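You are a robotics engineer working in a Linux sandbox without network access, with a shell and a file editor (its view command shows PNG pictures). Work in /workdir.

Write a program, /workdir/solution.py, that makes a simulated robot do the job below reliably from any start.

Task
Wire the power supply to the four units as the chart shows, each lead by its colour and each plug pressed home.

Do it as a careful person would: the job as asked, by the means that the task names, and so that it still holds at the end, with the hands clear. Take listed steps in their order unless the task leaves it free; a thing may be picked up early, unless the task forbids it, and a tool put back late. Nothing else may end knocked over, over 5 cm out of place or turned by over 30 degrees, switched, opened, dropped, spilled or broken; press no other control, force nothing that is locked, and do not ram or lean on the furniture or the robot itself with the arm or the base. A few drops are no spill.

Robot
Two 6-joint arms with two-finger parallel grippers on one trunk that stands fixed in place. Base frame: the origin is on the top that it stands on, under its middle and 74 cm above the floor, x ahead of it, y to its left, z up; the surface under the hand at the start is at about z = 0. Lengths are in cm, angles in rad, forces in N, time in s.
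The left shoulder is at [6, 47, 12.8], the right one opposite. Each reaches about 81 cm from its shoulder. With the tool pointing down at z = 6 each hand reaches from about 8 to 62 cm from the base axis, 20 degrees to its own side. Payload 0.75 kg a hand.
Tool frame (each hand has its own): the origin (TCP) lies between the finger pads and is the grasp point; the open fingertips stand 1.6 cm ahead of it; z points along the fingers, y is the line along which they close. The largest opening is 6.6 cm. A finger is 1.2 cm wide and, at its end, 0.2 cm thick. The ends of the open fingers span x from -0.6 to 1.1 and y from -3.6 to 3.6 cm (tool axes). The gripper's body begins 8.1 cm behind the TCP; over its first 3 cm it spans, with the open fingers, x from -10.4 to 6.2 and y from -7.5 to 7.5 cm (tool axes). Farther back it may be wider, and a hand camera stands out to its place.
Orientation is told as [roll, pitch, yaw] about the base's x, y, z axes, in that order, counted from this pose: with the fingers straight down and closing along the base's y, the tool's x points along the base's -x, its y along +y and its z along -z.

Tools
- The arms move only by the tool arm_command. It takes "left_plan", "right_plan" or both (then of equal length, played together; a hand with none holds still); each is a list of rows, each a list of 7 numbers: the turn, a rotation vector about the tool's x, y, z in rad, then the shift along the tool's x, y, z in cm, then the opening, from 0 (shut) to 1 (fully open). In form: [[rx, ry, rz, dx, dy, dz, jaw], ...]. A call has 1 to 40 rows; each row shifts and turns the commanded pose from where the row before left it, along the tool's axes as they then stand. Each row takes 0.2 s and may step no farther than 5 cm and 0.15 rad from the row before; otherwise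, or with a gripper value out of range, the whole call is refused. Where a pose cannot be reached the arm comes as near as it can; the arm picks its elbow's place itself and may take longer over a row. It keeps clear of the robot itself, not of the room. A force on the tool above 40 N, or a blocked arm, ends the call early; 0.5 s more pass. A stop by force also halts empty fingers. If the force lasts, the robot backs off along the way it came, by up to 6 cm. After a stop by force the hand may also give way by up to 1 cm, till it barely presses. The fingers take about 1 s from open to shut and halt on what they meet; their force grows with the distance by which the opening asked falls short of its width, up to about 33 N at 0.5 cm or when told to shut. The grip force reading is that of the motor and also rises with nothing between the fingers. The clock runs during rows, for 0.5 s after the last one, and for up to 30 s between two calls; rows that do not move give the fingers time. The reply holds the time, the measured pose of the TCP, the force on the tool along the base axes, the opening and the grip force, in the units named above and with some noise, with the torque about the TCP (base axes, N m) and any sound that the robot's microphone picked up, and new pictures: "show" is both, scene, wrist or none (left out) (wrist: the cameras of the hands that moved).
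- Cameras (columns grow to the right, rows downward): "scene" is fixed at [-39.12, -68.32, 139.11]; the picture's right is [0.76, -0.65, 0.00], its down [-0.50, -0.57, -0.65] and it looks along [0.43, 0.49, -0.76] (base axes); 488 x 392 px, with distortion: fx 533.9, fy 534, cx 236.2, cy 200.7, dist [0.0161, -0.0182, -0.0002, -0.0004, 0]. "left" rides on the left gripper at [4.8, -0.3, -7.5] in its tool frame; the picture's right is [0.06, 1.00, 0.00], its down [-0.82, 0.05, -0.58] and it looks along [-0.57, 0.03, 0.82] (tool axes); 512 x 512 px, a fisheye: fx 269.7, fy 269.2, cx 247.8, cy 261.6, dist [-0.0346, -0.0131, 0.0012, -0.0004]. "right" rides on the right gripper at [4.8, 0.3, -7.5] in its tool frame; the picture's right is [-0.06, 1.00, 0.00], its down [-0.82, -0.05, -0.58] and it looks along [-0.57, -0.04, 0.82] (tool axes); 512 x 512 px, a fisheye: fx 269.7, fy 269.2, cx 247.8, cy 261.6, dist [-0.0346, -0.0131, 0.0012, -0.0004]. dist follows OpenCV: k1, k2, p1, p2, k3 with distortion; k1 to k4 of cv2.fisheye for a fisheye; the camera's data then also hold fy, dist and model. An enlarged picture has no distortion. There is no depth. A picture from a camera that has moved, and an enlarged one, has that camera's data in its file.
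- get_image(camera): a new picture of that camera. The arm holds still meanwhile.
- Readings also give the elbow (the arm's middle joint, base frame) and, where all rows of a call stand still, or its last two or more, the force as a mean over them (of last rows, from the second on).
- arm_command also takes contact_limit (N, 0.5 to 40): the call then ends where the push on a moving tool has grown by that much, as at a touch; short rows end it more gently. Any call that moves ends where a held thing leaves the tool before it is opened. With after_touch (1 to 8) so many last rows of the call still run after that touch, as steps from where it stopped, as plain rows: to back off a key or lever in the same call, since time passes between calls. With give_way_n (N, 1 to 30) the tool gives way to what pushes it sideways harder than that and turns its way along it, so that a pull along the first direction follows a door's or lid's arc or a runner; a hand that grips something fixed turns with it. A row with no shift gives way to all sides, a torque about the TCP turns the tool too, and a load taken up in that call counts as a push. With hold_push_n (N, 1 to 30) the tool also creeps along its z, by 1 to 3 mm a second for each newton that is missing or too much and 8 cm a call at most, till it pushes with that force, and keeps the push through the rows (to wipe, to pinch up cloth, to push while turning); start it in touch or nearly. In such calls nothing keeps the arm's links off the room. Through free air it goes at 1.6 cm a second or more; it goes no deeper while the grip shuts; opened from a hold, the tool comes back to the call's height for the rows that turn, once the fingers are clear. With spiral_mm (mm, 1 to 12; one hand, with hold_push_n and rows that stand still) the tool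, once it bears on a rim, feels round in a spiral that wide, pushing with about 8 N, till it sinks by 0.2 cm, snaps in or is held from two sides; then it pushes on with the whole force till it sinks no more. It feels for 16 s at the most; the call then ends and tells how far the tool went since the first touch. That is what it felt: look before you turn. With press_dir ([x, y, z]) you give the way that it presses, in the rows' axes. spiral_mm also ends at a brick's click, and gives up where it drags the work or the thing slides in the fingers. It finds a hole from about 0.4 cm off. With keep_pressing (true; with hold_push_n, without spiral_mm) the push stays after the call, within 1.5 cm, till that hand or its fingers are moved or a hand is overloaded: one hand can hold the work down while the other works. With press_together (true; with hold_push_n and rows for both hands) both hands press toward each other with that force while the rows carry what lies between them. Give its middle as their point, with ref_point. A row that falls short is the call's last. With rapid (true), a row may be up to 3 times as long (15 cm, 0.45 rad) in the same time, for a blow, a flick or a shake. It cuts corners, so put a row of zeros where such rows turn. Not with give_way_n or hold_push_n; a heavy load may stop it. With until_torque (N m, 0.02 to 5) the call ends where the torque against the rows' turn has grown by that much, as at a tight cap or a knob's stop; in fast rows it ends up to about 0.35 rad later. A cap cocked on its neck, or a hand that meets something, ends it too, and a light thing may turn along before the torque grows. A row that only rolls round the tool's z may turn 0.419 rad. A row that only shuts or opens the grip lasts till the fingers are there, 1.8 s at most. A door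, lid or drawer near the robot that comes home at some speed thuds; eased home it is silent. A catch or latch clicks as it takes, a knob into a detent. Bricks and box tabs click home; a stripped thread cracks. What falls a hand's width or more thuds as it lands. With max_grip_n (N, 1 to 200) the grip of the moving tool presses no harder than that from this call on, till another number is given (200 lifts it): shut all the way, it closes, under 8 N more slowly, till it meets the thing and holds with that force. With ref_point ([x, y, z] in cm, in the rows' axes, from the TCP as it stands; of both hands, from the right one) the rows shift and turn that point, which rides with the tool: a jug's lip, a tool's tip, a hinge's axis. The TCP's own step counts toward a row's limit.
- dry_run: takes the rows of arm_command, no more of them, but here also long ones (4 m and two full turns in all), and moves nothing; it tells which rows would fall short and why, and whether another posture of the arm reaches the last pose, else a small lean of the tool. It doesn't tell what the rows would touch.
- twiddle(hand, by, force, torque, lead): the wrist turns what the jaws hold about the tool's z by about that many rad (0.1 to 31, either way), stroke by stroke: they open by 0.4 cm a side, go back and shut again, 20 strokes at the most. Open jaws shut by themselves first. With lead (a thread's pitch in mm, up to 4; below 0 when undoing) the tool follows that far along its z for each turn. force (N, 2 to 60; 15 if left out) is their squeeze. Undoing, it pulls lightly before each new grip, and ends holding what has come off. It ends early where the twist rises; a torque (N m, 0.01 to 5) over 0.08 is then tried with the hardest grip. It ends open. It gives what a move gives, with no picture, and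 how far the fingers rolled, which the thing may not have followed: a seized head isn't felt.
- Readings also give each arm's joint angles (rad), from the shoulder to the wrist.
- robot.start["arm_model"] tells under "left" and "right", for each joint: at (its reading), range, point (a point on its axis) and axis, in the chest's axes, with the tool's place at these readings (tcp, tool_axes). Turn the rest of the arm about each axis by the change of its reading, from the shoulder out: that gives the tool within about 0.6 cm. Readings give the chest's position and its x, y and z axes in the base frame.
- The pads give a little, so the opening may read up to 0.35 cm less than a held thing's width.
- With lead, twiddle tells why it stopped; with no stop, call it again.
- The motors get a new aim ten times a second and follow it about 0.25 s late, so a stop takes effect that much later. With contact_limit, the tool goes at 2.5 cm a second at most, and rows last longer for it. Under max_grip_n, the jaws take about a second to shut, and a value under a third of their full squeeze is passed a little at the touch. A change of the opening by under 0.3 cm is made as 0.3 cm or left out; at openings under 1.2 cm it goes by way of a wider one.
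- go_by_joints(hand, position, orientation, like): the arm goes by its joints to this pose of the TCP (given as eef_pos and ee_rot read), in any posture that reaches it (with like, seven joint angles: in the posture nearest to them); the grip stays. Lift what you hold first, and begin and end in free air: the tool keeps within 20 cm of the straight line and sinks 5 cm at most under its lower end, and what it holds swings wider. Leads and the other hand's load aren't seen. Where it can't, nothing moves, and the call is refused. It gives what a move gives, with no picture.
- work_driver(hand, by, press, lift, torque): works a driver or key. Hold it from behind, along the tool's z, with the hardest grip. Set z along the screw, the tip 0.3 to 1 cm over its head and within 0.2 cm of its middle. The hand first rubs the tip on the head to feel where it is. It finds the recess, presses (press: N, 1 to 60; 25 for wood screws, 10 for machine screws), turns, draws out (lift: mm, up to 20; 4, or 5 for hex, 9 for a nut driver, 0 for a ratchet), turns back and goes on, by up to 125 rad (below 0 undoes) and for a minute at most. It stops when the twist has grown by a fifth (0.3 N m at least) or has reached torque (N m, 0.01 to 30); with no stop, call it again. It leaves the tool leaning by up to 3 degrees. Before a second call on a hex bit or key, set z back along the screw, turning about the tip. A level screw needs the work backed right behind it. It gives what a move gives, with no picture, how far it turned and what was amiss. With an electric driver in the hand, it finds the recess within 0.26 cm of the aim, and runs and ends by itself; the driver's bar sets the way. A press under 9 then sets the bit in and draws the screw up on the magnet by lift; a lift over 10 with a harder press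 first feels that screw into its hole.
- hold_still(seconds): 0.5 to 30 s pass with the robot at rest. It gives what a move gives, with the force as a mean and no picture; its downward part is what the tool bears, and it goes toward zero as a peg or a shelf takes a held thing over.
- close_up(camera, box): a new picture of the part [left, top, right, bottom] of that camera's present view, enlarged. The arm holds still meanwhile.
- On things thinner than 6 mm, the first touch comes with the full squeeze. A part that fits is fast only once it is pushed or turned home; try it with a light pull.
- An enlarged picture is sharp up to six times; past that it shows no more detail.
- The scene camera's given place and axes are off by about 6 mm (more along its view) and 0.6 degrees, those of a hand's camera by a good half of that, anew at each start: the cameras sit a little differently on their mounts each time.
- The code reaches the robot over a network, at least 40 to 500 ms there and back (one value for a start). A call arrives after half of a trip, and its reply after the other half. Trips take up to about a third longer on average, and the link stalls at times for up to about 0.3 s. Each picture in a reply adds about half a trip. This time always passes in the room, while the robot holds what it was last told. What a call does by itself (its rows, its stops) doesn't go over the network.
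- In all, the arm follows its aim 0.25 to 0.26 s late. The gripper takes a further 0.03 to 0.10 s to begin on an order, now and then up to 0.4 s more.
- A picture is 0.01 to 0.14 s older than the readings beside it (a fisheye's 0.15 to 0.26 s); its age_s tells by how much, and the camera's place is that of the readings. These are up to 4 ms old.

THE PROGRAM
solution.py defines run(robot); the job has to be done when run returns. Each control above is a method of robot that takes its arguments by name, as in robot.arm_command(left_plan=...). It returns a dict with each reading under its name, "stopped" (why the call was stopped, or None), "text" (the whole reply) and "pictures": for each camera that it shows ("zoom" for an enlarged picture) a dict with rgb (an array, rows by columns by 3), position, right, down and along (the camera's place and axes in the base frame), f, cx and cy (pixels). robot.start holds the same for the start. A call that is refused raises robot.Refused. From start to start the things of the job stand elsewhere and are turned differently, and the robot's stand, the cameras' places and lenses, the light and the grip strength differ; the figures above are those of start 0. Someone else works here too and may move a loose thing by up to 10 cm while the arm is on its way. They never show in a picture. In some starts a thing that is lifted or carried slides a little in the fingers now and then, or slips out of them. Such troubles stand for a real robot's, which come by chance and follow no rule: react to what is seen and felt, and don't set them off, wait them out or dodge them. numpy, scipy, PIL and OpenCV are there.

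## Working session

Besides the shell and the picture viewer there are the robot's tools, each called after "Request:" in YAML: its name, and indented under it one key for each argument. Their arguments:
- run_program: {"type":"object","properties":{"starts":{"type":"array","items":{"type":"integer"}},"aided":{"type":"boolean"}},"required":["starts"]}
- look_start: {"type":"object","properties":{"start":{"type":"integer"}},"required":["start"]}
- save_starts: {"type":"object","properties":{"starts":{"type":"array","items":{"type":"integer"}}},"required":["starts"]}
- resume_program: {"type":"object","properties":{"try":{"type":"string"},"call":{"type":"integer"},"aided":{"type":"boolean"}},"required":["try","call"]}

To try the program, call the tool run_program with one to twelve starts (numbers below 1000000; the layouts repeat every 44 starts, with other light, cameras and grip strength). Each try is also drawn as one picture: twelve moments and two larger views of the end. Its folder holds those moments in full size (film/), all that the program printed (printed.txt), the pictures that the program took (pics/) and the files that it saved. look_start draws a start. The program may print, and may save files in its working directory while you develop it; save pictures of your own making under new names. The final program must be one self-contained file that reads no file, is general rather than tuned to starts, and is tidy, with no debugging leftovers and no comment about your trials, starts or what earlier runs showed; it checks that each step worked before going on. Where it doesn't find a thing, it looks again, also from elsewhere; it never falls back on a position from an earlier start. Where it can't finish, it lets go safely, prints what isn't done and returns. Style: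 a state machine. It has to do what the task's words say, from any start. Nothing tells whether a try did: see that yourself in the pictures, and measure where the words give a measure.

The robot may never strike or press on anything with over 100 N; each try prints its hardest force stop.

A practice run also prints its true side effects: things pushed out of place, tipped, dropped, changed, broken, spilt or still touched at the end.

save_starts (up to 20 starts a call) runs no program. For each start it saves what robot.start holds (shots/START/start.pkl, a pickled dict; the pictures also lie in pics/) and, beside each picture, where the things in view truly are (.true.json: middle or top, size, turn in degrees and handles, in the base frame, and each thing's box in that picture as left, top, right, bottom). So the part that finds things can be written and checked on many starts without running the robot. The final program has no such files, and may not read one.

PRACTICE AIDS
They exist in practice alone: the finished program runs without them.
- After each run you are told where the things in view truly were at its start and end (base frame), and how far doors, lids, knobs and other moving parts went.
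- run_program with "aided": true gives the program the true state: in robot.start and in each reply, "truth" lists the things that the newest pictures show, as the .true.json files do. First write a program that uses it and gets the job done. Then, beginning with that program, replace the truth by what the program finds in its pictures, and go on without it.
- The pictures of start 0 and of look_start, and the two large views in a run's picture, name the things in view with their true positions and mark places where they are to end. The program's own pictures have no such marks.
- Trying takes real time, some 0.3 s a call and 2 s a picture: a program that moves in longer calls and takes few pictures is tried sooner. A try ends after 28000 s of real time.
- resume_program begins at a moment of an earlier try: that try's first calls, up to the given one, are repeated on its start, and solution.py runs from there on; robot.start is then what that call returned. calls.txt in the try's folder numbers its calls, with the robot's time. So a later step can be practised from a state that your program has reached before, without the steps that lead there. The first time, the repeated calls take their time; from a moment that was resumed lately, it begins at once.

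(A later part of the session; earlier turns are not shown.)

```bash
cd /workdir && wc -l src/*.py && cat build.sh && cat src/80_job.py
```

```text
   101 src/10_geometry.py
   128 src/20_view.py
   181 src/30_base.py
    58 src/35_chart.py
   283 src/40_plug.py
    67 src/45_cord.py
    60 src/50_kinematics.py
    71 src/55_calibration.py
   137 src/60_room.py
   302 src/65_planner.py
   253 src/67_tactics.py
   232 src/70_arm.py
   115 src/75_cell.py
   738 src/80_job.py
  2726 total
#!/bin/bash
# build.sh [python lines]  -> traced dev build;  build.sh final -> clean build
cd /workdir
if [ "$1" = final ]; then cat src/*.py > solution.py; else cat src/*.py dev/hook.py dev/trace.py > solution.py; for l in "$@"; do echo "$l" >> solution.py; done; fi
python -m pyflakes solution.py 2>/dev/null | head; python -c "import ast;ast.parse(open('solution.py').read())"


# ---------------------------------------------------------------- the job

class State(Enum):
    FIND_BASE = auto()
    CALIBRATE = auto()
    READ_CHART = auto()
    SURVEY = auto()
    CHOOSE_LEAD = auto()
    FIND_PLUGS = auto()
    CHECK_CORD = auto()
    MAKE_PLAN = auto()
    PLAN_TUG = auto()
    PICK = auto()
    PINCH_CORD = auto()
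    RAISE_BASE = auto()
    RELAY = auto()
    LOWER_BASE = auto()
    PIVOT = auto()
    CARRY = auto()
    INSERT = auto()
    PRESS = auto()
    RELEASE = auto()
    INSPECT = auto()
    REGRIP = auto()
    VERIFY = auto()
    RECOVER = auto()
    FINISH = auto()


LOW_HOVER, ENTRY_DEPTH, HOME_GAP = 1.5, 0.22, 0.17
TOUCH_FORCE, ENTRY_FORCE, BUMP_FORCE, PRESS_FORCE, MOST_FORCE = 10.0, 13.0, 16.0, 23.0, 32.0
ROUNDS_PER_LEAD, ROUNDS_PER_SOCKET, MOST_SETBACKS = 24, 4, 50

# Where the pin feels for the hole: along the fingers and across them, from the place aimed at.
PECKS = ((0, 0), (0.28, 0), (-0.28, 0), (0, 0.22), (0, -0.22), (0.55, 0), (-0.55, 0))
# A plug that leans jams, so one that sticks is rocked by these steps along the fingers under a growing push.
ROCKING = (0.0, 0.4, -0.8, 1.1, -1.4, 0.7)


def backed(pose, distance):
    return pose.shifted(-distance * pose.R[:, 2])


def outward(side):
    return np.array([1.0, 1.0 if side == "left" else -1.0, 1.0])


class Job:
    """The state machine. Each state's method checks its own work and returns the next state."""

    def __init__(self, robot):
        self.cell = Cell(robot)
        self.room, self.calibration = self.cell.room, self.cell.calibration
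        self.arm = self.wiring = self.colour = self.tactics = self.plan = None
        self.number = self.seat = self.mouth = self.hold_on_base = None
        self.unhooked, self.failed_grasps = set(), []
        self.unchecked, self.snapped, self.confirmed, self.verified = [], set(), set(), False
        self.base_found, self.calibrated, self.surveyed = False, set(), False
        self.hints = {colour: [] for colour in HUES}
        self.rounds = Counter()

    def run(self):
        state = State.FIND_BASE
        while state is not None:
            try:
                state = getattr(self, state.name.lower())()
            except (Setback, self.cell.robot.Refused) as setback:
                print(f"{state.name}: {setback}")
                self.rounds["setbacks"] += 1
                fallback = State.RECOVER if self.rounds["setbacks"] < MOST_SETBACKS else State.FINISH
                state = None if state is State.FINISH else fallback

    # ------------------------------------------------------------ helpers

    def _park(self, arm):
        pose = Pose(tool_axes(0.0), outward(arm.side) * [30.0, 44.0, 30.0])
        if norm(arm.tool().p - pose.p) > 3:
            arm.travel(pose, FULL_OPENING)

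    def _use(self, side):
        """Hands the work to that arm, with the other one out of its way."""
        if self.arm is not self.cell.arms[side]:
            self._park(self.cell.arms[side].other)
            self.arm = self.cell.arms[side]
        return self.arm

    def _nearest_arm(self, point):
        def distance(arm):
            return norm((point - arm.kinematics.shoulder)[:2]) - (10 if arm is self.arm else 0)

        return self._use(min(self.cell.arms.values(), key=distance).side)

    def _finder(self, views, colour=None):
        return PlugFinder(views, colour or self.colour, self.calibration.base())

    def _open_sockets(self, colour):
        return [number for number in self.wiring[colour] if number not in self.room.seated]

    def _plausible(self, plug):
        """Rules out what floats in the air, unless it is very plain to see."""
        resting = plug.centre[2] < 3.2 or plug.score > 0.8 and self.room.to_base(plug.centre) < 2.5
        return plug.score > 0.7 and (resting or plug.score > 0.88 and self.room.to_base(plug.centre) < 10)

    def _doubt(self, number):
        self.confirmed.discard(number)
        self.unchecked += [] if number in self.unchecked else [number]

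    def _note_plugs(self, views):
        """Brings the room's plugs up to date with the views; returns the loose ones that they show, by colour."""
        room, shown = self.room, {}

        def off_the_chart(point):
            return room.to_chart(np.linspace([view.pose.p for view in views], point, 30)).min() > 0.4

        for colour, sockets in self.wiring.items():
            finder = self._finder(views, colour)
            found = list(filter(self._plausible, finder.search(off_the_chart))) if self._open_sockets(colour) else []
            for number in sockets:
                within = 3.5 if number in room.seated else 1.2
                standing = [plug for plug in found if norm(plug.centre - room.home(number).at(-0.3)) < within]
                found = [plug for plug in found if plug not in standing]
                if standing and number not in room.seated:
                    room.seated[number] = colour
                    self._doubt(number)
            wanted = len(self._open_sockets(colour))
            shown[colour] = found[:wanted]
            kept = [plug for plug in room.loose[colour] if not finder.would_show(plug)]
            if colour != self.colour:
                found = [plug for plug in found if all(norm(plug.centre - old.centre) > 2.5 for old in kept)]
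            kept = [plug for plug in kept if all(norm(plug.centre - new.centre) > 2.5 for new in found)]
            known = found + kept if colour == self.colour else sorted(found + kept, key=lambda plug: -plug.score)
            room.loose[colour] = known[:wanted]
        return shown

    # ------------------------------------------------------------ getting to know the place

    def find_base(self):
        arms = self.cell.arms.values()
        self.base_found = self.rounds["setbacks"] == 0 and any(
            self.cell.find_base(arm, self.cell.first_picture(arm)) for arm in arms)
        for place, arm in itertools.product(([24.0, 24.0, 30.0], [32.0, 12.0, 28.0]), arms):
            if not self.base_found:
                start = arm.tool()
                arm.nudge(UP * max(0.0, place[2] - start.p[2]), stride=3.0)
                arm.glide([Pose(tool_axes(0.0), outward(arm.side) * place)], FULL_OPENING)
                self.base_found = self.cell.find_base(arm, self.cell.picture(arm))
        return State.CALIBRATE if self.base_found else State.FINISH

    def calibrate(self):
        """Sights the base from the most telling poses till each camera's place on its hand is known."""
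        for side in ("right", "left"):
            arm, sightings = self._use(side), 0
            for _ in range(7):
                if side in self.calibrated:
                    break
                targets = self.calibration.base()([[x, 0.0, TOP] for x in (0.0, -7.0 * outward(side)[1])])
                viewpoints = [pair for target in targets
                              for pair in self.cell.viewpoints(arm, target, 21.0, pitches=(35, 0, -35))]
                view = self.cell.visit(arm, [(0.3 * cost + 3 * np.log(self.calibration.doubt(side, pose)), pose)
                                             for cost, pose in viewpoints])
                sightings += view is not None and view.marks > 0
                if sightings >= 3 and self.calibration.doubt(side) < 0.13 or sightings >= 5:
                    self.calibrated.add(side)
            if sightings >= 3:
                self.calibrated.add(side)
            if side not in self.calibrated:
                raise Setback(f"the {side} camera does not make out the base")
        return State.READ_CHART

    def read_chart(self):
        arm, views = self._use("left"), []
        for x, distance in ((0, 34), (10, 30), (-10, 30), (18, 28), (-16, 28), (5, 40)):
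            target = self.calibration.base()([x, 21.0, 11.0])
            facing = self.calibration.base().R[:, 1]
            viewpoints = self.cell.viewpoints(arm, target, distance, pitches=(-20, -35))
            view = self.cell.visit(arm, [(cost + 6 * angle_between(pose.R[:2, 2], facing[:2]), pose)
                                         for cost, pose in viewpoints])
            views += [] if view is None else [view]
            chart = find_chart(views)
            if chart is not None and wiring_of(chart[1]) is not None:
                self.room.chart, self.wiring = chart[0], wiring_of(chart[1])
                return State.SURVEY
        raise Setback("the chart cannot be read")

    def survey(self):
        for x in (24.0, -26.0):
            target = self.calibration.base()([x, -8.0, 0.0])
            self._note_plugs(self.cell.look_round(self._nearest_arm(target), target, 32.0))
        self.surveyed = True
        return State.CHOOSE_LEAD

    # ------------------------------------------------------------ one plug after another

    def _may_be_hooked(self, colour):
        """Whether the lead lies so that its cord could run round one of the base's feet, and would tear if pulled."""
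        plugs = self.room.loose[colour]
        if colour in self.unhooked or len(self._open_sockets(colour)) < 2:
            return False
        return len(plugs) < 2 or self.room.foot_within(cord_between(*plugs), 3.5) is not None

    def choose_lead(self):
        """Hooked leads are freed first. Then come those of the inner supply sockets, the hardest to get at later."""
        if self.cell.heard.pop("pop", 0):
            for number in self.room.seated:
                self._doubt(number)
        if self.unchecked:
            return State.INSPECT
        waiting = [colour for colour in HUES if self._open_sockets(colour) and self.rounds[colour] < ROUNDS_PER_LEAD]
        if not waiting:
            return State.VERIFY

        def rank(colour):
            x = SOCKETS[self.wiring[colour][0], 0]
            return self.rounds[colour] // 8, colour in self.unhooked, len(self._open_sockets(colour)), abs(x), -x

        self.unhooked.update(colour for colour in HUES if not self._may_be_hooked(colour))
        self.colour = min(waiting, key=rank)
        self.rounds[self.colour] += 1
        self.verified = False
        return State.FIND_PLUGS

    def find_plugs(self):
        known = self.room.loose[self.colour]
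        places = ([np.mean([plug.centre for plug in known], axis=0)] if known else []) + self.hints[self.colour]
        sweep = self.calibration.base()([(x, y, 0.0) for x in (0, -20, 20, -36, 34) for y in (-14, 4)])
        for number in set(self.wiring[self.colour]) & set(self.room.seated):
            sweep = self.room.socket(number) * [1, 1, 0] + np.vstack([TOP * UP, 15 * level(np.arange(6) * np.pi / 3)])
        if places:
            sweep = sweep[np.argsort(norm(sweep - places[0], axis=1))]
        for target in places + list(sweep):
            for _ in range(2):
                shown = self._note_plugs(self.cell.look_round(self._nearest_arm(target), target, 22.0))[self.colour]
                if self.unchecked:
                    return State.INSPECT
                if not shown:
                    break
                middle = np.mean([plug.centre for plug in shown], axis=0)
                if norm(middle - target) > 10:
                    target = middle
                elif self._may_be_hooked(self.colour):
                    return State.CHECK_CORD
                else:
                    just_freed = self.plan is not None and self.plan.lift is not None
                    return State.MAKE_PLAN if just_freed or self.colour in self.unhooked else State.CHOOSE_LEAD
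        raise Setback(f"no loose {self.colour} plug is to be seen")

    def _trace_cord(self):
        """For each loose plug of the lead, the cord's run from it, which points are seen twice and which lie apart."""
        room, colour = self.room, self.colour
        target = np.mean([plug.at(RELIEF_END - 4) for plug in room.loose[colour]], axis=0)
        views = self.cell.look_round(self._nearest_arm(target), target, 24.0, count=3)
        if not self._note_plugs(views)[colour]:
            raise Setback(f"the {colour} plug is not where it was")
        tracer = CordTracer(views, colour, self.calibration.base())
        for plug in room.loose[colour]:
            run, sightings = tracer.trace(plug, room.twin(colour, plug))
            yield plug, run, sightings > 1, tracer.solitary(run)

    def _misses_near(self, plan, within_turn):
        offsets = [plan.grasp.pose.offset_to(pose) for pose in self.failed_grasps]
        return sum(norm(offset[:3]) < 2.0 and norm(offset[3:]) < within_turn for offset in offsets)

    def _adopt(self, plans):
        """Takes the cheapest plan, shunning grasps that have failed; returns whether there is one."""
        plans = [plan for plan in plans if self._misses_near(plan, np.pi) < 3]
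        self.plan = min(plans, key=lambda plan: plan.cost + 4 * self._misses_near(plan, 0.4), default=None)
        return self.plan is not None

    def check_cord(self):
        """Follows the cord and, if it runs round a foot under the base's plate, plans how to free it."""
        room, colour = self.room, self.colour
        _, run, sure, _ = next(self._trace_cord())
        if sure.mean() < 0.35 and len(room.loose[colour]) == 2:
            run = cord_between(*room.loose[colour])
        foot = room.foot_within(run, 1.6)
        if foot is None or room.under_plate(run).sum() < 4:
            self.unhooked.add(colour)
            return State.CHOOSE_LEAD
        self.tactics = Tactics(room, colour, self.wiring[colour], foot)
        if not self._adopt(self.tactics.freeing_plans()):
            raise Setback(f"the {colour} cord is caught behind a foot of the base")
        return State.PICK

    def make_plan(self):
        """A plug that is awkward to seat as it lies is first taken to a better spot."""
        self.tactics = Tactics(self.room, self.colour, self.wiring[self.colour])
        plans = self.tactics.direct_plans()
        if not self._adopt(plans) or self.plan.cost > 3 * RELAY_COST:
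            plans += self.tactics.pivoting_plans() + self.tactics.relay_plans()
        return State.PICK if self._adopt(plans) else State.PLAN_TUG

    def plan_tug(self):
        """A plug that the fingers cannot get round is to be moved by its cord."""
        if not self._adopt([plan for plug, run, sure, apart in self._trace_cord()
< truncated lines 318-451 >
...self.hold_on_base = None
        self._park(helper)
        return State.FIND_PLUGS

    def _check_hold(self):
        if not self.arm.holds_plug():
            raise Setback(f"the {self.colour} plug has slipped in the fingers")

    def _sight_held(self, view):
        """Finds how the plug sits in the fingers; returns how far the pin is from where it was thought to be."""
        arm = self.arm
        to_view = arm.reckoning(view).inverse() @ arm.tool()
        guess = arm.held.moved(to_view)
        seen = self._finder([self.cell.close_up(arm, view, guess.at(0.2), 2.8)]).held(guess, to_view)
        if seen is None:
            return np.inf
        arm.held = seen.moved(to_view.inverse())
        return norm(seen.tip - guess.tip)

    def _anchor(self):
        """Where the held plug's cord ends, if that is known."""
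        return next((twin.at(RELIEF_END) for twin in self.room.plugs(self.colour)), None)

    def relay(self):
        """Lays the held plug down on the planned spot."""
        arm, spot, overhang = self.arm, self.plan.spot, self.plan.overhang
        turned = turn(UP * heading_of(spot.axis)) @ lying_grasp(grasp_angle(arm.held))[0].R
        pose = seating_pose(arm.held, spot, turned)
        arm.travel(pose.shifted((3.0 + overhang) * UP + 0.5 * overhang * spot.axis), anchor=self._anchor(), stride=2.5)
        for gap in (1.0, 0.15):
            arm.steer(pose.shifted(gap * UP), 0.9)
        if self.plan.socket is not None:
            return State.PIVOT
        self.room.loose[self.colour].append(spot)
        self.room.tried_spots += [spot.centre] if self.hold_on_base is None else []
        arm.let_go()
        return State.CHOOSE_LEAD if self.hold_on_base is None else State.LOWER_BASE

    def pivot(self):
        """Leans the hand back while the table keeps the plug level, so that its cord has no chance to draw it off."""
        arm = self.arm
        for _ in range(3):
            self._sight_held(self.cell.picture(arm))
            tool, excess = arm.tool(), grasp_angle(arm.held) - PIVOT_ANGLE
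            excess = min(excess, angle_between(tool.R[:, 2], -cord_side(tool.R)) - SEATING_ANGLES[1])
            if excess < rad(5):
                break
            arm.bear_down(tool, TOUCH_FORCE, tool.p[2] - 1.0)
            arm.swing(-excess * tool.R[:, 1], arm.plug().centre)
            self._check_hold()
        arm.relax()
        arm.nudge(4.0 * UP, stride=2.0)
        self._check_hold()
        return State.CARRY

    def carry(self):
        """Takes the plug over its socket. A first plug goes high, and its twin is let down on a chosen spot."""
        arm = self.arm
        for _, self.seat, descent, twin in self.tactics.deliveries(arm.side, arm.tool(), arm.held, self.number)[:12:2]:
            hover = self.seat.shifted(HOVER * UP)
            if descent is not None:
                self.room.loose[self.colour] = []
            way = arm.way_to(hover, anchor=self._anchor()) if descent is None \
                else arm.way_to(descent[0], heights=(HANG_HEIGHT, HANG_HEIGHT + 7))
            if way is not None:
                break
        else:
            raise Setback(f"the {self.colour} plug cannot be seated as it is held")
        if descent is None:
            arm.travel(hover, stride=2.5, way=way)
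        else:
            self.hints[self.colour].insert(0, twin.centre)
            arm.travel(descent[0], stride=3.0, rest=5, way=way)
            self._check_hold()
            self.room.loose[self.colour] = [twin]
            arm.glide(descent[1:2], stride=1.0)
            arm.glide(descent[2:] + [hover], stride=1.8)
        self._check_hold()
        self.cell.heard.pop("snap", 0)
        return State.INSERT

    # ------------------------------------------------------------ seating a plug

    def _over(self, place, gap):
        """The tool's pose with the held plug upright and its pin's tip that far above place."""
        return seating_pose(self.arm.held, Plug(place + (PIN_TIP + gap) * UP, -UP), self.seat.R)

    def _take_sight(self):
        """Looks where the socket's mouth is by the arm's own reckoning, and at the held plug."""
        view = self.cell.look(self.arm)
        self.mouth = self.arm.reckoning(view)(self.room.socket(self.number))
        return self._sight_held(view)

    def _take_aim(self):
        """Comes down to hover over the socket, till two looks in a row agree on the pin."""
        arm = self.arm
        self._take_sight()
        for _ in range(3):
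            if not arm.planner.allows(self._over(self.mouth, -HOME_DEPTH), arm.opening()):
                raise Setback(f"the {self.colour} plug has turned too far in the fingers")
            arm.steer(self._over(self.mouth, LOW_HOVER), stride=2.0)
            self._check_hold()
            if self._take_sight() < 0.35:
                return

    def _peck(self, place):
        """Lowers the pin onto place, steering as it goes; returns the height at which a light push leaves its tip."""
        arm, over = self.arm, self._over(place, 0.0)
        for gap in (0.7, 0.4, 0.25, 0.25, 0.2, 0.2):
            off = arm.tool().offset_to(over.shifted(gap * UP))
            miss = arm.plug().tip - place
            if miss[2] < 0.45 and norm(miss[:2]) < 0.09:
                break
            arm.nudge(0.75 * (gap * UP - miss), 0.75 * off[3:] * (gap > 0.3))
        arm.bear_down(over, ENTRY_FORCE, over.p[2] - 2 * ENTRY_DEPTH)
        return arm.plug().tip[2]

    def insert(self):
        arm, felt = self.arm, []
        self.rounds["aims"] += 1
        if self.rounds["aims"] > 3:
            raise Setback(f"the {self.colour} plug does not go into socket {SOCKET_NAMES[self.number]}")
        self._take_aim()
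        closing = self.seat.R[:, 1]
        for ahead, aside in PECKS[:3 if self.rounds["aims"] == 1 else None]:
            place = self.mouth + ahead * np.cross(closing, UP) + aside * closing
            place[2] = max(felt, default=place[2])
            felt.append(self._peck(place))
            if felt[-1] < place[2] - ENTRY_DEPTH or self.cell.heard["snap"]:
                self.mouth = place
                return State.PRESS
            arm.relax()
            arm.nudge(1.0 * UP)
        arm.nudge(2.0 * UP)
        return State.INSERT

    def press(self):
        """Pushes the plug down till it has snapped home and sinks no more, or else slips in the fingers."""
        arm, over, heard = self.arm, self._over(self.mouth, 0.0), self.cell.heard
        home = over.p[2] - HOME_DEPTH
        try:
            arm.bear_down(over, PRESS_FORCE, home - 0.3)
            for step, sway in enumerate(ROCKING):
                gap = arm.tool().p[2] - home
                if gap < -0.3 or heard["snap"] and not arm.sinking and (gap < 0.07 or step > 2):
                    break
                arm.lean(np.clip(MOST_FORCE - arm.push(), 0, 3.0), np.r_[sway * cord_side(over.R), 0, 0, 0])
        except Setback as setback:
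            print(f"PRESS: {setback}")
        arm.relax()
        if not heard["snap"] and np.isfinite(self._take_sight()) and arm.holds_plug() \
                and arm.plug().tip[2] > self.mouth[2] - ENTRY_DEPTH:
            arm.nudge(3.0 * UP)
            return State.INSERT
        return State.RELEASE

    def release(self):
        """A plug that was not heard to snap home is to be inspected."""
        self.room.seated[self.number] = self.colour
        self.room.tried_spots = []
        self._doubt(self.number)
        if self.cell.heard.pop("snap", 0):
            self.unchecked.remove(self.number)
            self.snapped.add(self.number)
            self.confirmed.add(self.number)
        self.arm.let_go()
        return State.CHOOSE_LEAD

    def _sight_seated(self, view):
        """The plug that stands in the socket as an enlarged picture shows it; None if it shows none."""
        home = self.room.home(self.number)
        finder = self._finder([self.cell.close_up(self.arm, view, home.at(-0.4), 2.8)])
        seen = finder.fit(Guesses([home, Plug(home.at(-0.4), -UP)], np.diag([0.08, 0.08, 0.5]), 0.15, PIN_TIP))
        if seen.score < 0.6:
            return None
        seen = finder.sharpen(seen)
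        sight, miss = seen.at(BODY_FRONT) - view.pose.p, home.centre - seen.at(BODY_FRONT)
        shift = sight * (miss[:2] @ sight[:2]) / (sight[:2] @ sight[:2])
        seen = seen.moved(Pose(p=shift))
        stands = angle_between(seen.axis, -UP) < rad(30) and seen.at(BODY_FRONT)[2] > TOP - 0.6
        return seen if stands and norm((miss - shift)[:2]) < 0.4 and norm(shift) < 1.5 else None

    def _views_of(self, plug):
        """Views of the plug from the side that also show the base's print: from here if that will do, then others."""
        arm, lines = self.arm, []
        camera = arm.tool() @ self.calibration.mount(arm.side)
        line = plug.centre - camera.p
        if norm(line) < 30 and 0.25 < -unit(line)[2] < 0.8 and angle_between(line, camera.R[:, 2]) < rad(40):
            lines.append(line)
            yield self.cell.look(arm)
        for _ in range(3):
            arm = self._nearest_arm(plug.centre)
            view = self.cell.visit(arm, self.cell.viewpoints(arm, plug.centre, 24.0, taken=lines, pitches=(-25, 64)))
            if view is not None:
                lines.append(plug.centre - view.pose.p)
                yield view

    def inspect(self):
        """Looks whether a plug stands in its socket with its shoulder down on the top."""
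        number = self.number = min(self.unchecked, key=lambda n: norm(self.room.socket(n) - self.arm.tool().p))
        self.unchecked.remove(number)
        self.colour = self.room.seated[number]
        gaps = []
        for view in self._views_of(self.room.home(number)):
            plug = self._sight_seated(view) if view.marks else None
            gaps += [] if plug is None else [plug.at(BODY_FRONT)[2] - TOP]
            if gaps and (gaps[-1] < HOME_GAP or number not in self.snapped):
                break
        if not gaps:
            del self.room.seated[number]
            self.snapped.discard(number)
            self.hints[self.colour].insert(0, self.room.socket(number))
        elif gaps[-1] < HOME_GAP and (number in self.snapped or self.rounds[number] > 1):
            self.confirmed.add(number)
        elif self.rounds[number] < ROUNDS_PER_SOCKET:
            self.rounds[number] += 1
            self.verified = False
            self._doubt(number)
            return State.REGRIP
        return State.CHOOSE_LEAD

    def regrip(self):
        """Takes a plug that stands proud by its strain relief, where the fingers cannot slide down it."""
        options = []
        for arm, held in itertools.product(self.cell.arms.values(), map(held_by_relief, SEATING_ANGLES[:4])):
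            costs, R, p = arm.planner.seatings(self.number, held)
            costs += 2 * (arm is not self.arm) + 0.5 * norm(rotvec_of(R @ arm.tool().R.T), axis=1)
            options.append((costs.min(), arm.side, held, Pose(R[costs.argmin()], p[costs.argmin()])))
        cost, side, held, self.seat = min(options, key=by_cost)
        if np.isinf(cost):
            raise Setback(f"the plug in socket {SOCKET_NAMES[self.number]} is out of the hands' reach")
        arm = self._use(side)
        arm.travel(backed(self.seat.shifted(0.5 * UP), APPROACH), PINCH_OPENING)
        for gaps in ((3.0,), (1.2, 0.3, 0.0), (0.0, 0.0)):
            view = self.cell.look(arm)
            plug = self._sight_seated(view)
            if plug is None:
                raise Setback(f"the plug in socket {SOCKET_NAMES[self.number]} is not to be seen")
            self.mouth, relief = arm.reckoning(view)([self.room.socket(self.number), plug.at(RELIEF_GRIP)])
            for gap in gaps:
                arm.steer(backed(Pose(self.seat.R, relief - self.seat.R @ held.at(RELIEF_GRIP)), gap), 0.85)
        arm.grip(0.0)
        if arm.opening() < 0.35:
            raise Setback(f"the fingers missed the plug in socket {SOCKET_NAMES[self.number]}")
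        arm.held = Plug(arm.tool().local(relief) * [1, 0, 1] - RELIEF_GRIP * held.axis, held.axis)
        return State.PRESS

    # ------------------------------------------------------------ ending

    def verify(self):
        """Looks over the finished wiring, and has each plug inspected that does not show where it belongs."""
        if self.verified:
            return State.FINISH
        self.verified = True
        middle = self.calibration.base()(TOP * UP)
        views = self.cell.look_round(self._nearest_arm(middle), middle, 32.0)
        for number, colour in self.room.seated.items():
            body = self.room.home(number).at(np.array([-0.9, 0.0, 0.9]))
            if not any(np.all(view.sample(view.colour_depth(colour), view.pixels(body), -9) > 0) for view in views):
                self._doubt(number)
        return State.CHOOSE_LEAD

    def _clear_hand(self):
        """Lets down what the working hand still holds, and takes the hand away from the work."""
        arm = self.arm
        if arm.held is not None and arm.holds():
            arm.feel(-arm.planner.drop(arm.tool(), arm.opening(), arm.held) * UP)
        if arm.tool().p[2] < 12 or arm.jaw == 0:
            arm.let_go()

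    def recover(self):
        """Frees the hands, laying down what they hold, and takes up the work where it stands."""
        arm = self.arm
        if arm is None:
            return State.CALIBRATE if self.base_found else State.FIND_BASE
        if arm.held is not None:
            self.hints[self.colour].insert(0, arm.tool().p * [1, 1, 0])
            self.rounds["rescues"] += 1
            if arm.holds() and self.rounds["rescues"] < 3 and self.plan.lift is None and not self.cell.heard["pop"]:
                arm.relax()
                arm.nudge(3.0 * UP, stride=2.0)
                spot = self.tactics.resting_place(arm.side, arm.plug(), grasp_angle(arm.held), self.plan.overhang)[1]
                self.plan = self.plan._replace(socket=None, spot=spot)
                if spot is not None:
                    return State.RELAY
        self._clear_hand()
        if self.hold_on_base is not None:
            return State.LOWER_BASE
        if len(self.calibrated) < 2:
            return State.CALIBRATE
        if self.wiring is None:
            return State.READ_CHART
        return State.CHOOSE_LEAD if self.surveyed else State.SURVEY

    def finish(self):
        for number, name in enumerate(SOCKET_NAMES):
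            if number not in self.confirmed:
                print(f"Not done: socket {name} has no plug that is seen to be home.")
        if self.arm is not None and self.arm.jaw == 0:
            self._clear_hand()
        if self.hold_on_base is not None:
            self.lower_base()
        for arm in self.cell.arms.values() if self.base_found else ():
            self._park(arm)
        return None


def run(robot):
    Job(robot).run()
```

```bash
cd /workdir && cat src/67_tactics.py
```

```text
# ---------------------------------------------------------------- planning for a lead

# A plug that is held this high and leans bends its cord to the lower side; the twin hangs free, this far aside.
HANG_HEIGHT, HANG_ASIDE = 31.0, 6.5
# The cord keeps that bend, so the plug comes down to its socket in the plane of its lean. The ways of doing so: the
# lean, how far from the socket the twin meets the table, and the cost.
DESCENTS = np.array([(rad(50), 24.0, 0.0), (rad(30), 24.0, 0.6), (rad(50), 20.5, 1.2)])
# The cord then draws the twin in to this distance, and swings it by this share toward the hand's cord side.
LANDING_REACH, LANDING_SWING = 17.0, 0.12
RELAY_COST, PIVOT_ANGLE, UNIT_OPENING, UNIT_GRIP_DEPTH = 3.0, rad(50), 6.2, 1.2
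Plan = namedtuple("Plan", "cost side plug grasp socket spot lift overhang", defaults=(None, None, None, 0.0))
Delivery = namedtuple("Delivery", "cost seat descent twin", defaults=(None, None))
Lift = namedtuple("Lift", "cost side grip tilt")


def awkwardness(angle):
    """Grasps near this angle keep the hand off the cord and give its camera a good view of pin and socket."""
    return ((angle - rad(52)) / rad(14 if angle < rad(52) else 9)) ** 2


def hanging_length(lean):
    """From the middle of a plug that leans so far from upright down to the tip of its hanging twin."""
    return CORD_LENGTH + 2 * PIN_TIP + RELIEF_END * np.cos(lean) - 6 * (1 - np.sin(lean / 2))


def descending(held, home, R, bearings, ways, share):
    """The tool's axes and places with that share of each descent still to go; R are its axes with the plug at home."""
    leans, reaches = ways[:, :1], ways[:, 1:2]
    R = Rotation.from_rotvec(share * leans * np.cross(UP, level(bearings))).as_matrix() @ R
    end = home.centre + (HOVER + 2.5) * UP
    start = end * [1, 1, 0] + (reaches - HANG_ASIDE) * level(bearings) + hanging_length(leans) * UP
    return R, end + share * (start - end) - R @ held.centre


class Tactics:
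    """Decides which arm takes which plug of a lead, and whether to a socket or first to a handier spot."""

    def __init__(self, room, colour, sockets, foot=None):
        self.room, self.colour, self.sockets, self.foot = room, colour, sockets, foot
        self.open = [number for number in sockets if number not in room.seated]
        self.kinematics = room.calibration.kinematics
        self.cleared = room.supposing(colour, [])
        self.spots, self.landings, self.delivery_costs = {}, {}, {}

    def _partner(self, number):
        return sum(self.sockets) - number

    def _crowding(self, places):
        """The cost of letting a plug lie at each of the places."""
        free = self.cleared.distance(places + BODY_RADIUS * UP)
        cost = 4 * np.clip(1 - (free - 3) / 5, 0, 1) ** 2 + 3 * np.clip(1 - self.cleared.to_cords(places) / 5, 0, 1)
        return np.where((free > 3) & self.room.on_bench(places), cost, np.inf)

    def _seatings(self, planner, number, held):
        partner = self._partner(number)
        return planner.seatings(number, held, partner if partner in planner.room.seated else None)

    def _onward_costs(self, room, side, places, headings, angle):
        """The cost of seating a plug that lies at each of the places, once it is grasped at that angle."""
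        grasp, held = lying_grasp(angle)
        numbers = [number for number in self.sockets if number not in room.seated]
        if len(numbers) == 2:
            if (side, angle) not in self.delivery_costs:
                costs = [delivery.cost for number in numbers for delivery in self.deliveries(side, grasp, held, number)]
                self.delivery_costs[side, angle] = min(costs, default=np.inf)
            return np.full(len(places), self.delivery_costs[side, angle] + awkwardness(angle))
        costs, R, p = self._seatings(Planner(room, self.kinematics[side]), numbers[0], held)
        winding = carrying_cost(room.socket(self._partner(numbers[0])), places[:, None], -level(headings)[:, None],
                                p, cord_side(R))
        return (costs + winding).min(axis=-1) + awkwardness(angle)

    def _readiness(self, room, places, headings):
        """The cost of getting a plug that lies so into a socket, straight away or by way of a relay."""
        direct, carrying, cheapest = np.inf, 13.0, 20.0
        for side in SIDES:
            planner = Planner(room, self.kinematics[side])
            for angle in SEATING_ANGLES[2:]:
                onward = self._onward_costs(room, side, places, headings, angle)
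                direct = np.minimum(direct, planner.lying_costs(places, headings, angle) + onward)
                cheapest = onward.min(initial=cheapest)
            for angle in rad([90, -90]):
                carrying = np.minimum(carrying, planner.lying_costs(places, headings, angle))
        return np.minimum(direct, carrying + 2 * RELAY_COST + cheapest)

    # ------------------------------------------------------------ straight to a socket

    def _landings(self, number):
        """The best places and headings for the twin while the first plug goes into that socket, and their costs.

        They keep the cord stretched, as a slack loop topples and drags the twin along, and allow for its straying."""
        bearings = np.arange(36) * np.pi / 18

        def ring(reach, swing=0.0):
            return self.room.socket(number) * [1, 1, 0] + reach * level(bearings + swing)

        places = ring(LANDING_REACH)
        costs = self._crowding(places) + 0.4 * np.minimum(self._crowding(ring(DESCENTS[0, 1])), 8) \
            + sum(1.5 * np.clip(1 - self.room.to_base(ring(13.0, swing) + UP) / 3, 0, 1) for swing in (-0.4, 0, 0.4))
        free = np.isfinite(costs)
        skews = rad([-40, -20, 0, 20, 40])
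        ready = self._readiness(self.room.supposing(self.colour, [], number), np.repeat(places[free], 5, axis=0),
                                (bearings[free, None] + skews).ravel())
        costs[free] += 0.6 * ready.reshape(-1, 5).mean(axis=1)
        best = np.argsort(costs)[:16]
        return places[best], bearings[best], costs[best]

    def deliveries(self, side, tool, held, number):
        """Tool poses for seating the held plug and, if its twin hangs from it, for coming down; the best first.

        A cord that leaves the supply toward the chart comes to lean on it, and keeps the twin in that corner."""
        planner = Planner(self.cleared, self.kinematics[side])
        costs, R, p = self._seatings(planner, number, held)
        if len(self.open) == 1:
            costs += carrying_cost(self.room.socket(self._partner(number)), tool.p, cord_side(tool.R), p, cord_side(R))
        if len(self.open) == 1 or np.isinf(costs.min()):
            return [Delivery(costs[k], Pose(R[k], p[k])) for k in np.argsort(costs) if np.isfinite(costs[k])]
        if number not in self.landings:
            self.landings[number] = self._landings(number)
        costs += 7 * (number == self.sockets[0]) * (cord_side(R) @ self.room.calibration.base().R[:, 1] > 0)
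        k, j, way = np.indices((len(R), len(self.landings[number][0]), len(DESCENTS))).reshape(3, -1)
        places, bearings, landing_costs = (values[j] for values in self.landings[number])
        skews = wrapped(bearings - heading_of(cord_side(R[k])))
        stages = [descending(held, self.room.home(number), R[k], bearings + LANDING_SWING * skews, DESCENTS[way], share)
                  for share in (1.0, 0.75, 0.5, 0.25, 0.0)]
        skews = (1 + LANDING_SWING) * np.abs(skews)
        stages.insert(0, (stages[0][0], stages[0][1] * [1, 1, 0] + HANG_HEIGHT * UP))
        totals = costs[k] + landing_costs + DESCENTS[way, 2] * (1 + skews) + 0.5 * skews ** 2 + winding_cost(skews)
        likely = np.argsort(totals + 0.15 * sum(planner.strain(*stage) for stage in stages))[:30]
        cords = self.cleared.cords()
        totals = totals[likely] + 0.15 * sum(planner.cost(axes[likely], at[likely], cords=cords, room=1.5)
                                             for axes, at in stages)
        return sorted((Delivery(total, Pose(R[k[n]], p[k[n]]), [Pose(axes[n], at[n]) for axes, at in stages],
                                Plug(places[n] + BODY_RADIUS * UP, level(bearings[n])))
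                       for n, total in zip(likely, totals) if np.isfinite(total)), key=by_cost)

    def _grasps(self, plugs, angles):
        for side, plug in itertools.product(SIDES, plugs):
            for grasp in Planner(self.room, self.kinematics[side]).grasps(plug, angles):
                yield side, plug, grasp

    def direct_plans(self):
        """Plans for seating a plug straight away, which takes a deep grasp."""
        plans = []
        for side, plug, grasp in self._grasps(self.room.loose[self.colour], SEATING_ANGLES):
            held = plug.moved(grasp.pose.inverse())
            for number in self.open if bite(held) > 0.48 else ():
                plans += [Plan(grasp.cost + awkwardness(grasp.angle) + delivery.cost, side, plug, grasp, number)
                          for delivery in self.deliveries(side, grasp.pose, held, number)[:1]]
        return plans

    # ------------------------------------------------------------ to another spot on the table

    def _spots(self, plug):
        """Places and headings within the cord's easy reach, and the costs of laying the plug down so and of going on.

        A cord that runs round a foot is drawn out till it is too short for that. One that arches from a seated twin
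        swings the plug into line, however it was laid, and may draw it back from a spot every time."""
        if plug in self.spots:
            return self.spots[plug]
        end = (self.room.twin(self.colour, plug) or plug).at(RELIEF_END)
        reaches = [12.0, 15.0, 18.0, 20.0] if self.foot is None else [18.0, 21.0, 24.0]
        bearings, reach = (values.ravel() for values in np.meshgrid(np.arange(24) * np.pi / 12, reaches))
        places, skews = end * [1, 1, 0] + reach[:, None] * level(bearings), rad([-75, -50, -25, 0, 25, 50, 75])
        costs = self._crowding(places) + 0.15 * np.abs(reach - 18) \
            + sum(4 * (norm(places - tried, axis=1) < 7) for tried in self.room.tried_spots)
        free = np.isfinite(costs)
        places, headings = np.repeat(places[free], len(skews), axis=0), (bearings[free, None] + skews).ravel()
        moved, turned = norm(places - plug.centre, axis=1), angle_between(level(headings), plug.axis)
        costs = (costs[free, None] + 0.5 * np.abs(skews)).ravel() + 0.04 * moved + 0.3 * turned
        if self.foot is not None:
            detour = norm(end - self.foot) + norm(places + RELIEF_END * level(headings) - self.foot, axis=1)
            spare = np.clip(CORD_LENGTH + 2 - detour, 0, None)
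            sequel = np.where(spare < 4, 1.5 * spare, np.inf)
        else:
            sequel = self._readiness(self.cleared, places, headings)
        if len(self.open) == 1:
            sequel = np.repeat(sequel.reshape(-1, len(skews)) @ [0, 0.12, 0.23, 0.3, 0.23, 0.12, 0], len(skews))
        sequel[moved < 6 if len(self.open) == 1 else (moved < 4) & (turned < 0.7)] = np.inf
        toll = RELAY_COST * (2 * len(self.room.tried_spots) + (3 if len(self.open) == 1 else 0.3))
        self.spots[plug] = places, headings, costs, sequel + toll
        return self.spots[plug]

    def resting_place(self, side, plug, angle, overhang=0.0, pivoting=False):
        """The cost of the best spot for a plug that is grasped at that angle, so far behind it, and the plug there."""
        places, headings, costs, sequel = self._spots(plug)
        planner = Planner(self.cleared, self.kinematics[side])
        if pivoting:
            sequel = self._onward_costs(self.cleared, side, places, headings, PIVOT_ANGLE) + RELAY_COST \
                + planner.lying_costs(places, headings, SEATING_ANGLES[1])
        costs = costs + sequel + planner.lying_costs(places - overhang * level(headings), headings, angle)
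        for number in set(self.sockets) - set(self.open):
            costs[norm((places - self.room.socket(number))[:, :2], axis=1) > TETHER + 1.5 - 0.33 * overhang] = np.inf
        if not np.isfinite(costs).any():
            return np.inf, None
        k = np.argmin(costs)
        return costs[k], Plug(places[k] + BODY_RADIUS * UP, level(headings[k]))

    def pivoting_plans(self):
        """Plans for a second plug that is turned in the fingers, against the table, and then seated."""
        plans, plugs = [], self.room.loose[self.colour] if len(self.open) == 1 else []
        for side, plug, grasp in self._grasps(plugs, CARRYING_ANGLES[CARRYING_ANGLES > SEATING_ANGLES[-1]]):
            cost, spot = self.resting_place(side, plug, grasp.angle, pivoting=True)
            plans += [] if spot is None else [Plan(grasp.cost + cost, side, plug, grasp, self.open[0], spot)]
        return plans

    def relay_plans(self):
        plans = []
        for side, plug, grasp in self._grasps(self.room.loose[self.colour], CARRYING_ANGLES):
            cost, spot = self.resting_place(side, plug, grasp.angle)
            plans += [] if spot is None else [Plan(grasp.cost + cost, side, plug, grasp, spot=spot)]
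        return plans

    def tugging_plans(self, plug, run, usable):
        """Plans for moving the plug by its cord, which runs so from it and may be taken at the usable points."""
        plans = []
        for k in np.flatnonzero(usable[1:12]) + 1:
            piece, overhang = Plug(run[k], run[k - 1] - run[k + 1]), k - RELIEF_END
            for side, _, grasp in self._grasps([piece], CARRYING_ANGLES[1:]):
                cost, spot = self.resting_place(side, plug, grasp.angle, overhang)
                if spot is not None:
                    plans.append(Plan(grasp.cost + cost + 0.4 * k, side, plug, grasp, spot=spot, overhang=overhang))
        return plans

    # ------------------------------------------------------------ out from behind a foot

    def _lifts(self):
        """Holds on a unit that tilt the foot off the table: a front foot about the rear ones, a rear foot sideways."""
        base = self.room.calibration.base()
        x, y, _ = base.local(self.foot)
        column = np.sign(x) * COLUMNS[-1]
        place, hinge, height = ([-column, -7.9], [x, -y, 0], 1.8) if y < 0 else ([column, -2.1], [-x, y, 0], 1.2)
        lever = np.array([x, y, 0]) - hinge
        R = turn(np.cross(lever, UP) * height / (lever @ lever))
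        tilt = Pose(R, hinge - R @ hinge)
        for side, yaw, pitch in itertools.product(SIDES, rad([90, -90]), rad([-40, -20, 0, 20, 40])):
            R = tool_axes(yaw, pitch)
            grip = Pose(R, np.r_[place, TOP - UNIT_GRIP_DEPTH / 2] - (FINGERTIP - UNIT_GRIP_DEPTH / 2) * R[:, 2])
            poses = stacked([(base @ grip).shifted(height * UP) for height in (2.5, APPROACH)])
            cost = Planner(self.room, self.kinematics[side]).cost(*poses, UNIT_OPENING, self.room.cords()).sum()
            if np.isfinite(cost):
                yield Lift(cost + 2 * pitch ** 2, side, grip, tilt)

    def freeing_plans(self):
        """Plans in which one hand tilts the base while the other draws the lead out."""
        plans, lifts = [], sorted(self._lifts(), key=by_cost)
        for lift in itertools.chain(*([lift for lift in lifts if lift.side == side][:2] for side in SIDES)):
            room = self.room.beside(self.kinematics[lift.side], self.room.calibration.base() @ lift.grip)
            plans += [plan._replace(cost=plan.cost + lift.cost, lift=lift)
                      for plan in Tactics(room, self.colour, self.sockets, self.foot).relay_plans()
                      if plan.side != lift.side]
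        return plans
```

```bash
cd /workdir && sed -n 312,455p src/80_job.py
```

```text
            seen = finder.sharpen(finder.fit(Guesses([seen], 0.6, 0.2)))
        if seen.score < 0.7 or angle_between(seen.axis, self.plan.plug.axis) > 0.7:
            raise Setback(f"the {self.colour} plug is not where it was")
        return seen.settled(view.pose.p)

    def _adapted(self, grasp, plug):
        """That grasp of the plug as it now lies, at another angle if need be."""
        for change in rad([0, 6, -6, 12, -12, 20, 30]) * np.sign(grasp.angle):
            pose = grasp_pose(plug, grasp.pose.R[:, 1], grasp.angle + change, grasp.opening)
            if self.arm.planner.allows(pose, grasp.opening, self.plan.plug.centre):
                return grasp._replace(pose=pose, angle=grasp.angle + change)
        raise Setback(f"the {self.colour} plug lies too close to something")

    def _is_round(self, plug, grasp, slack):
        """Whether the fingers stand round the plug as in that grasp, and deep enough, give or take the slack.

        A lead that has taken many rounds has to do with a shallower grasp."""
        tool, deepest = self.arm.tool(), min(bite(plug.moved(grasp.pose.inverse())), 0.65)
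        least = 0.0 if self.plan.socket is None else np.interp(self.rounds[self.colour], [4, 7], [0.34, 0.1])
        ahead, aside, _ = np.abs(grasp.pose.local(tool.p))
        return ahead < slack and aside < 0.2 + slack and norm(grasp.pose.offset_to(tool)[3:]) < 0.4 * slack \
            and bite(plug.moved(tool.inverse())) > max((2 - 4 * slack) * deepest, least)

    def _reach_round(self):
        """Steers the open fingers round the planned plug by sight, the more slowly if it moves; returns the plug."""
        arm, plug, grasp = self.arm, self.plan.plug, self.plan.grasp
        gap, strayed, bumps = APPROACH, False, 0
        for stage in range(9):
            before, plug = plug, self._sight_loose(plug, enlarged=gap <= 0)
            grasp = self._adapted(grasp, plug)
            off, pressing = grasp.pose.local(arm.tool().p), arm.push() > BUMP_FORCE
            strayed |= stage > 1 and norm((plug.centre - before.centre)[:2]) > 0.4
            if gap <= 0 and self._is_round(plug, grasp, 0.45 if stage > 4 or pressing or strayed else 0.3):
                return plug
            bumps += pressing
            if bumps > 1:
                raise Setback(f"the fingers meet something beside the {self.colour} plug")
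            if pressing:
                arm.relax()
            restless = norm(plug.centre - before.centre) > 0.6 or abs(off[1]) > grasp.opening / 2 - 0.7
            gaps = (3.0,) if stage == 0 else (1.5,) if pressing or restless and (stage < 4 or abs(off[1]) > 0.6) \
                else (1.2, 0.3, 0.0) if gap > 2 else (0.3, 0.0) if gap > 0 else (-0.1,)
            for gap in gaps:
                arm.steer(backed(grasp.pose, gap), 1.0 if gap > 1 else 0.8)
                if arm.push() > BUMP_FORCE:
                    gap = 0.0
                    break
        raise Setback(f"the {self.colour} plug keeps moving away")

    def _take_up(self, held, height):
        """Notes that the planned grasp has come off, and lifts the plug."""
        self.failed_grasps.pop()
        self.arm.held, self.number = held, self.plan.socket
        self.rounds["aims"] = self.rounds["rescues"] = 0
        self.room.loose[self.colour].remove(self.plan.plug)
        self.hints[self.colour] = [self.plan.plug.centre]
        self.arm.nudge(height * UP, stride=2.0)
        if self.cell.heard["pop"]:
            raise Setback(f"another lead has come up with the {self.colour} one")

    def pick(self):
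        self.failed_grasps.append(self.plan.grasp.pose)
        arm = self._use(self.plan.side)
        arm.travel(backed(self.plan.grasp.pose, APPROACH), self.plan.grasp.opening)
        held = self._reach_round().moved(arm.tool().inverse())
        arm.grip(0.0)
        if not arm.holds_plug():
            raise Setback(f"the fingers did not close on the {self.colour} plug alone")
        self._take_up(held, 4.0)
        self._check_hold()
        if self.plan.spot is None:
            return State.CARRY
        return State.RELAY if self.plan.lift is None else State.RAISE_BASE

    def pinch_cord(self):
        """Takes the cord near the plug, which from then on is taken to stand straight out from the fingers."""
        grasp, overhang = self.plan.grasp, self.plan.overhang
        self.failed_grasps.append(grasp.pose)
        arm = self._use(self.plan.side)
        arm.travel(backed(grasp.pose, APPROACH), grasp.opening)
        goal = arm.reckoning(self.cell.look(arm)) @ grasp.pose
        for gap in (3.0, 1.5, 0.4):
            arm.steer(backed(goal, gap), 0.9)
        arm.bear_down(goal, TOUCH_FORCE, goal.p[2] - 0.1)
        arm.grip(0.0)
        if not arm.holds(thickest=0.7 if overhang < 5 else 0.32):
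            raise Setback(f"the fingers did not close on the {self.colour} cord alone")
        axis = np.array([np.sin(grasp.angle), 0.0, np.cos(grasp.angle)])
        self._take_up(Plug(UP + overhang * axis, axis), overhang + 4.0)
        return State.RELAY

    def raise_base(self):
        """The other hand takes one of the units and tilts the base, till the foot is clear of the cord."""
        helper, lift = self.arm.other, self.plan.lift
        self.hold_on_base = self.calibration.base() @ lift.grip
        helper.travel(self.hold_on_base.shifted(APPROACH * UP), UNIT_OPENING)
        for gaps in ((2.5,), (1.6, 1.4, 0.5, 0.0)):
            base = helper.reckoning(self.cell.look(helper)) @ self.calibration.base()
            for gap in gaps:
                helper.steer((base @ lift.grip).shifted(gap * UP), 0.9)
        helper.grip(0.0)
        self.hold_on_base = helper.aim
        if not helper.holds(5.2, 6.0):
            raise Setback("the fingers did not close on the unit")
        if not helper.heave(base @ lift.tilt @ base.inverse() @ helper.tool()) or not helper.holds(5.2):
            raise Setback("the base does not lift")
        return State.RELAY

    def lower_base(self):
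        helper, hold = self.arm.other, self.hold_on_base
        if helper.holds():
            back = helper.aim.offset_to(hold)
            with suppress(Setback):
                helper.nudge(back[:3], back[3:], stride=0.4)
        if helper.tool().p[2] < hold.p[2] + 4:
            helper.relax()
            helper.grip(UNIT_OPENING)
            helper.nudge(APPROACH * UP, stride=2.0)
        self.hold_on_base = None
        self._park(helper)
        return State.FIND_PLUGS

    def _check_hold(self):
        if not self.arm.holds_plug():
            raise Setback(f"the {self.colour} plug has slipped in the fingers")

    def _sight_held(self, view):
        """Finds how the plug sits in the fingers; returns how far the pin is from where it was thought to be."""
        arm = self.arm
        to_view = arm.reckoning(view).inverse() @ arm.tool()
        guess = arm.held.moved(to_view)
        seen = self._finder([self.cell.close_up(arm, view, guess.at(0.2), 2.8)]).held(guess, to_view)
        if seen is None:
            return np.inf
        arm.held = seen.moved(to_view.inverse())
        return norm(seen.tip - guess.tip)

    def _anchor(self):
        """Where the held plug's cord ends, if that is known."""
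        return next((twin.at(RELIEF_END) for twin in self.room.plugs(self.colour)), None)

    def relay(self):
        """Lays the held plug down on the planned spot."""
        arm, spot, overhang = self.arm, self.plan.spot, self.plan.overhang
```

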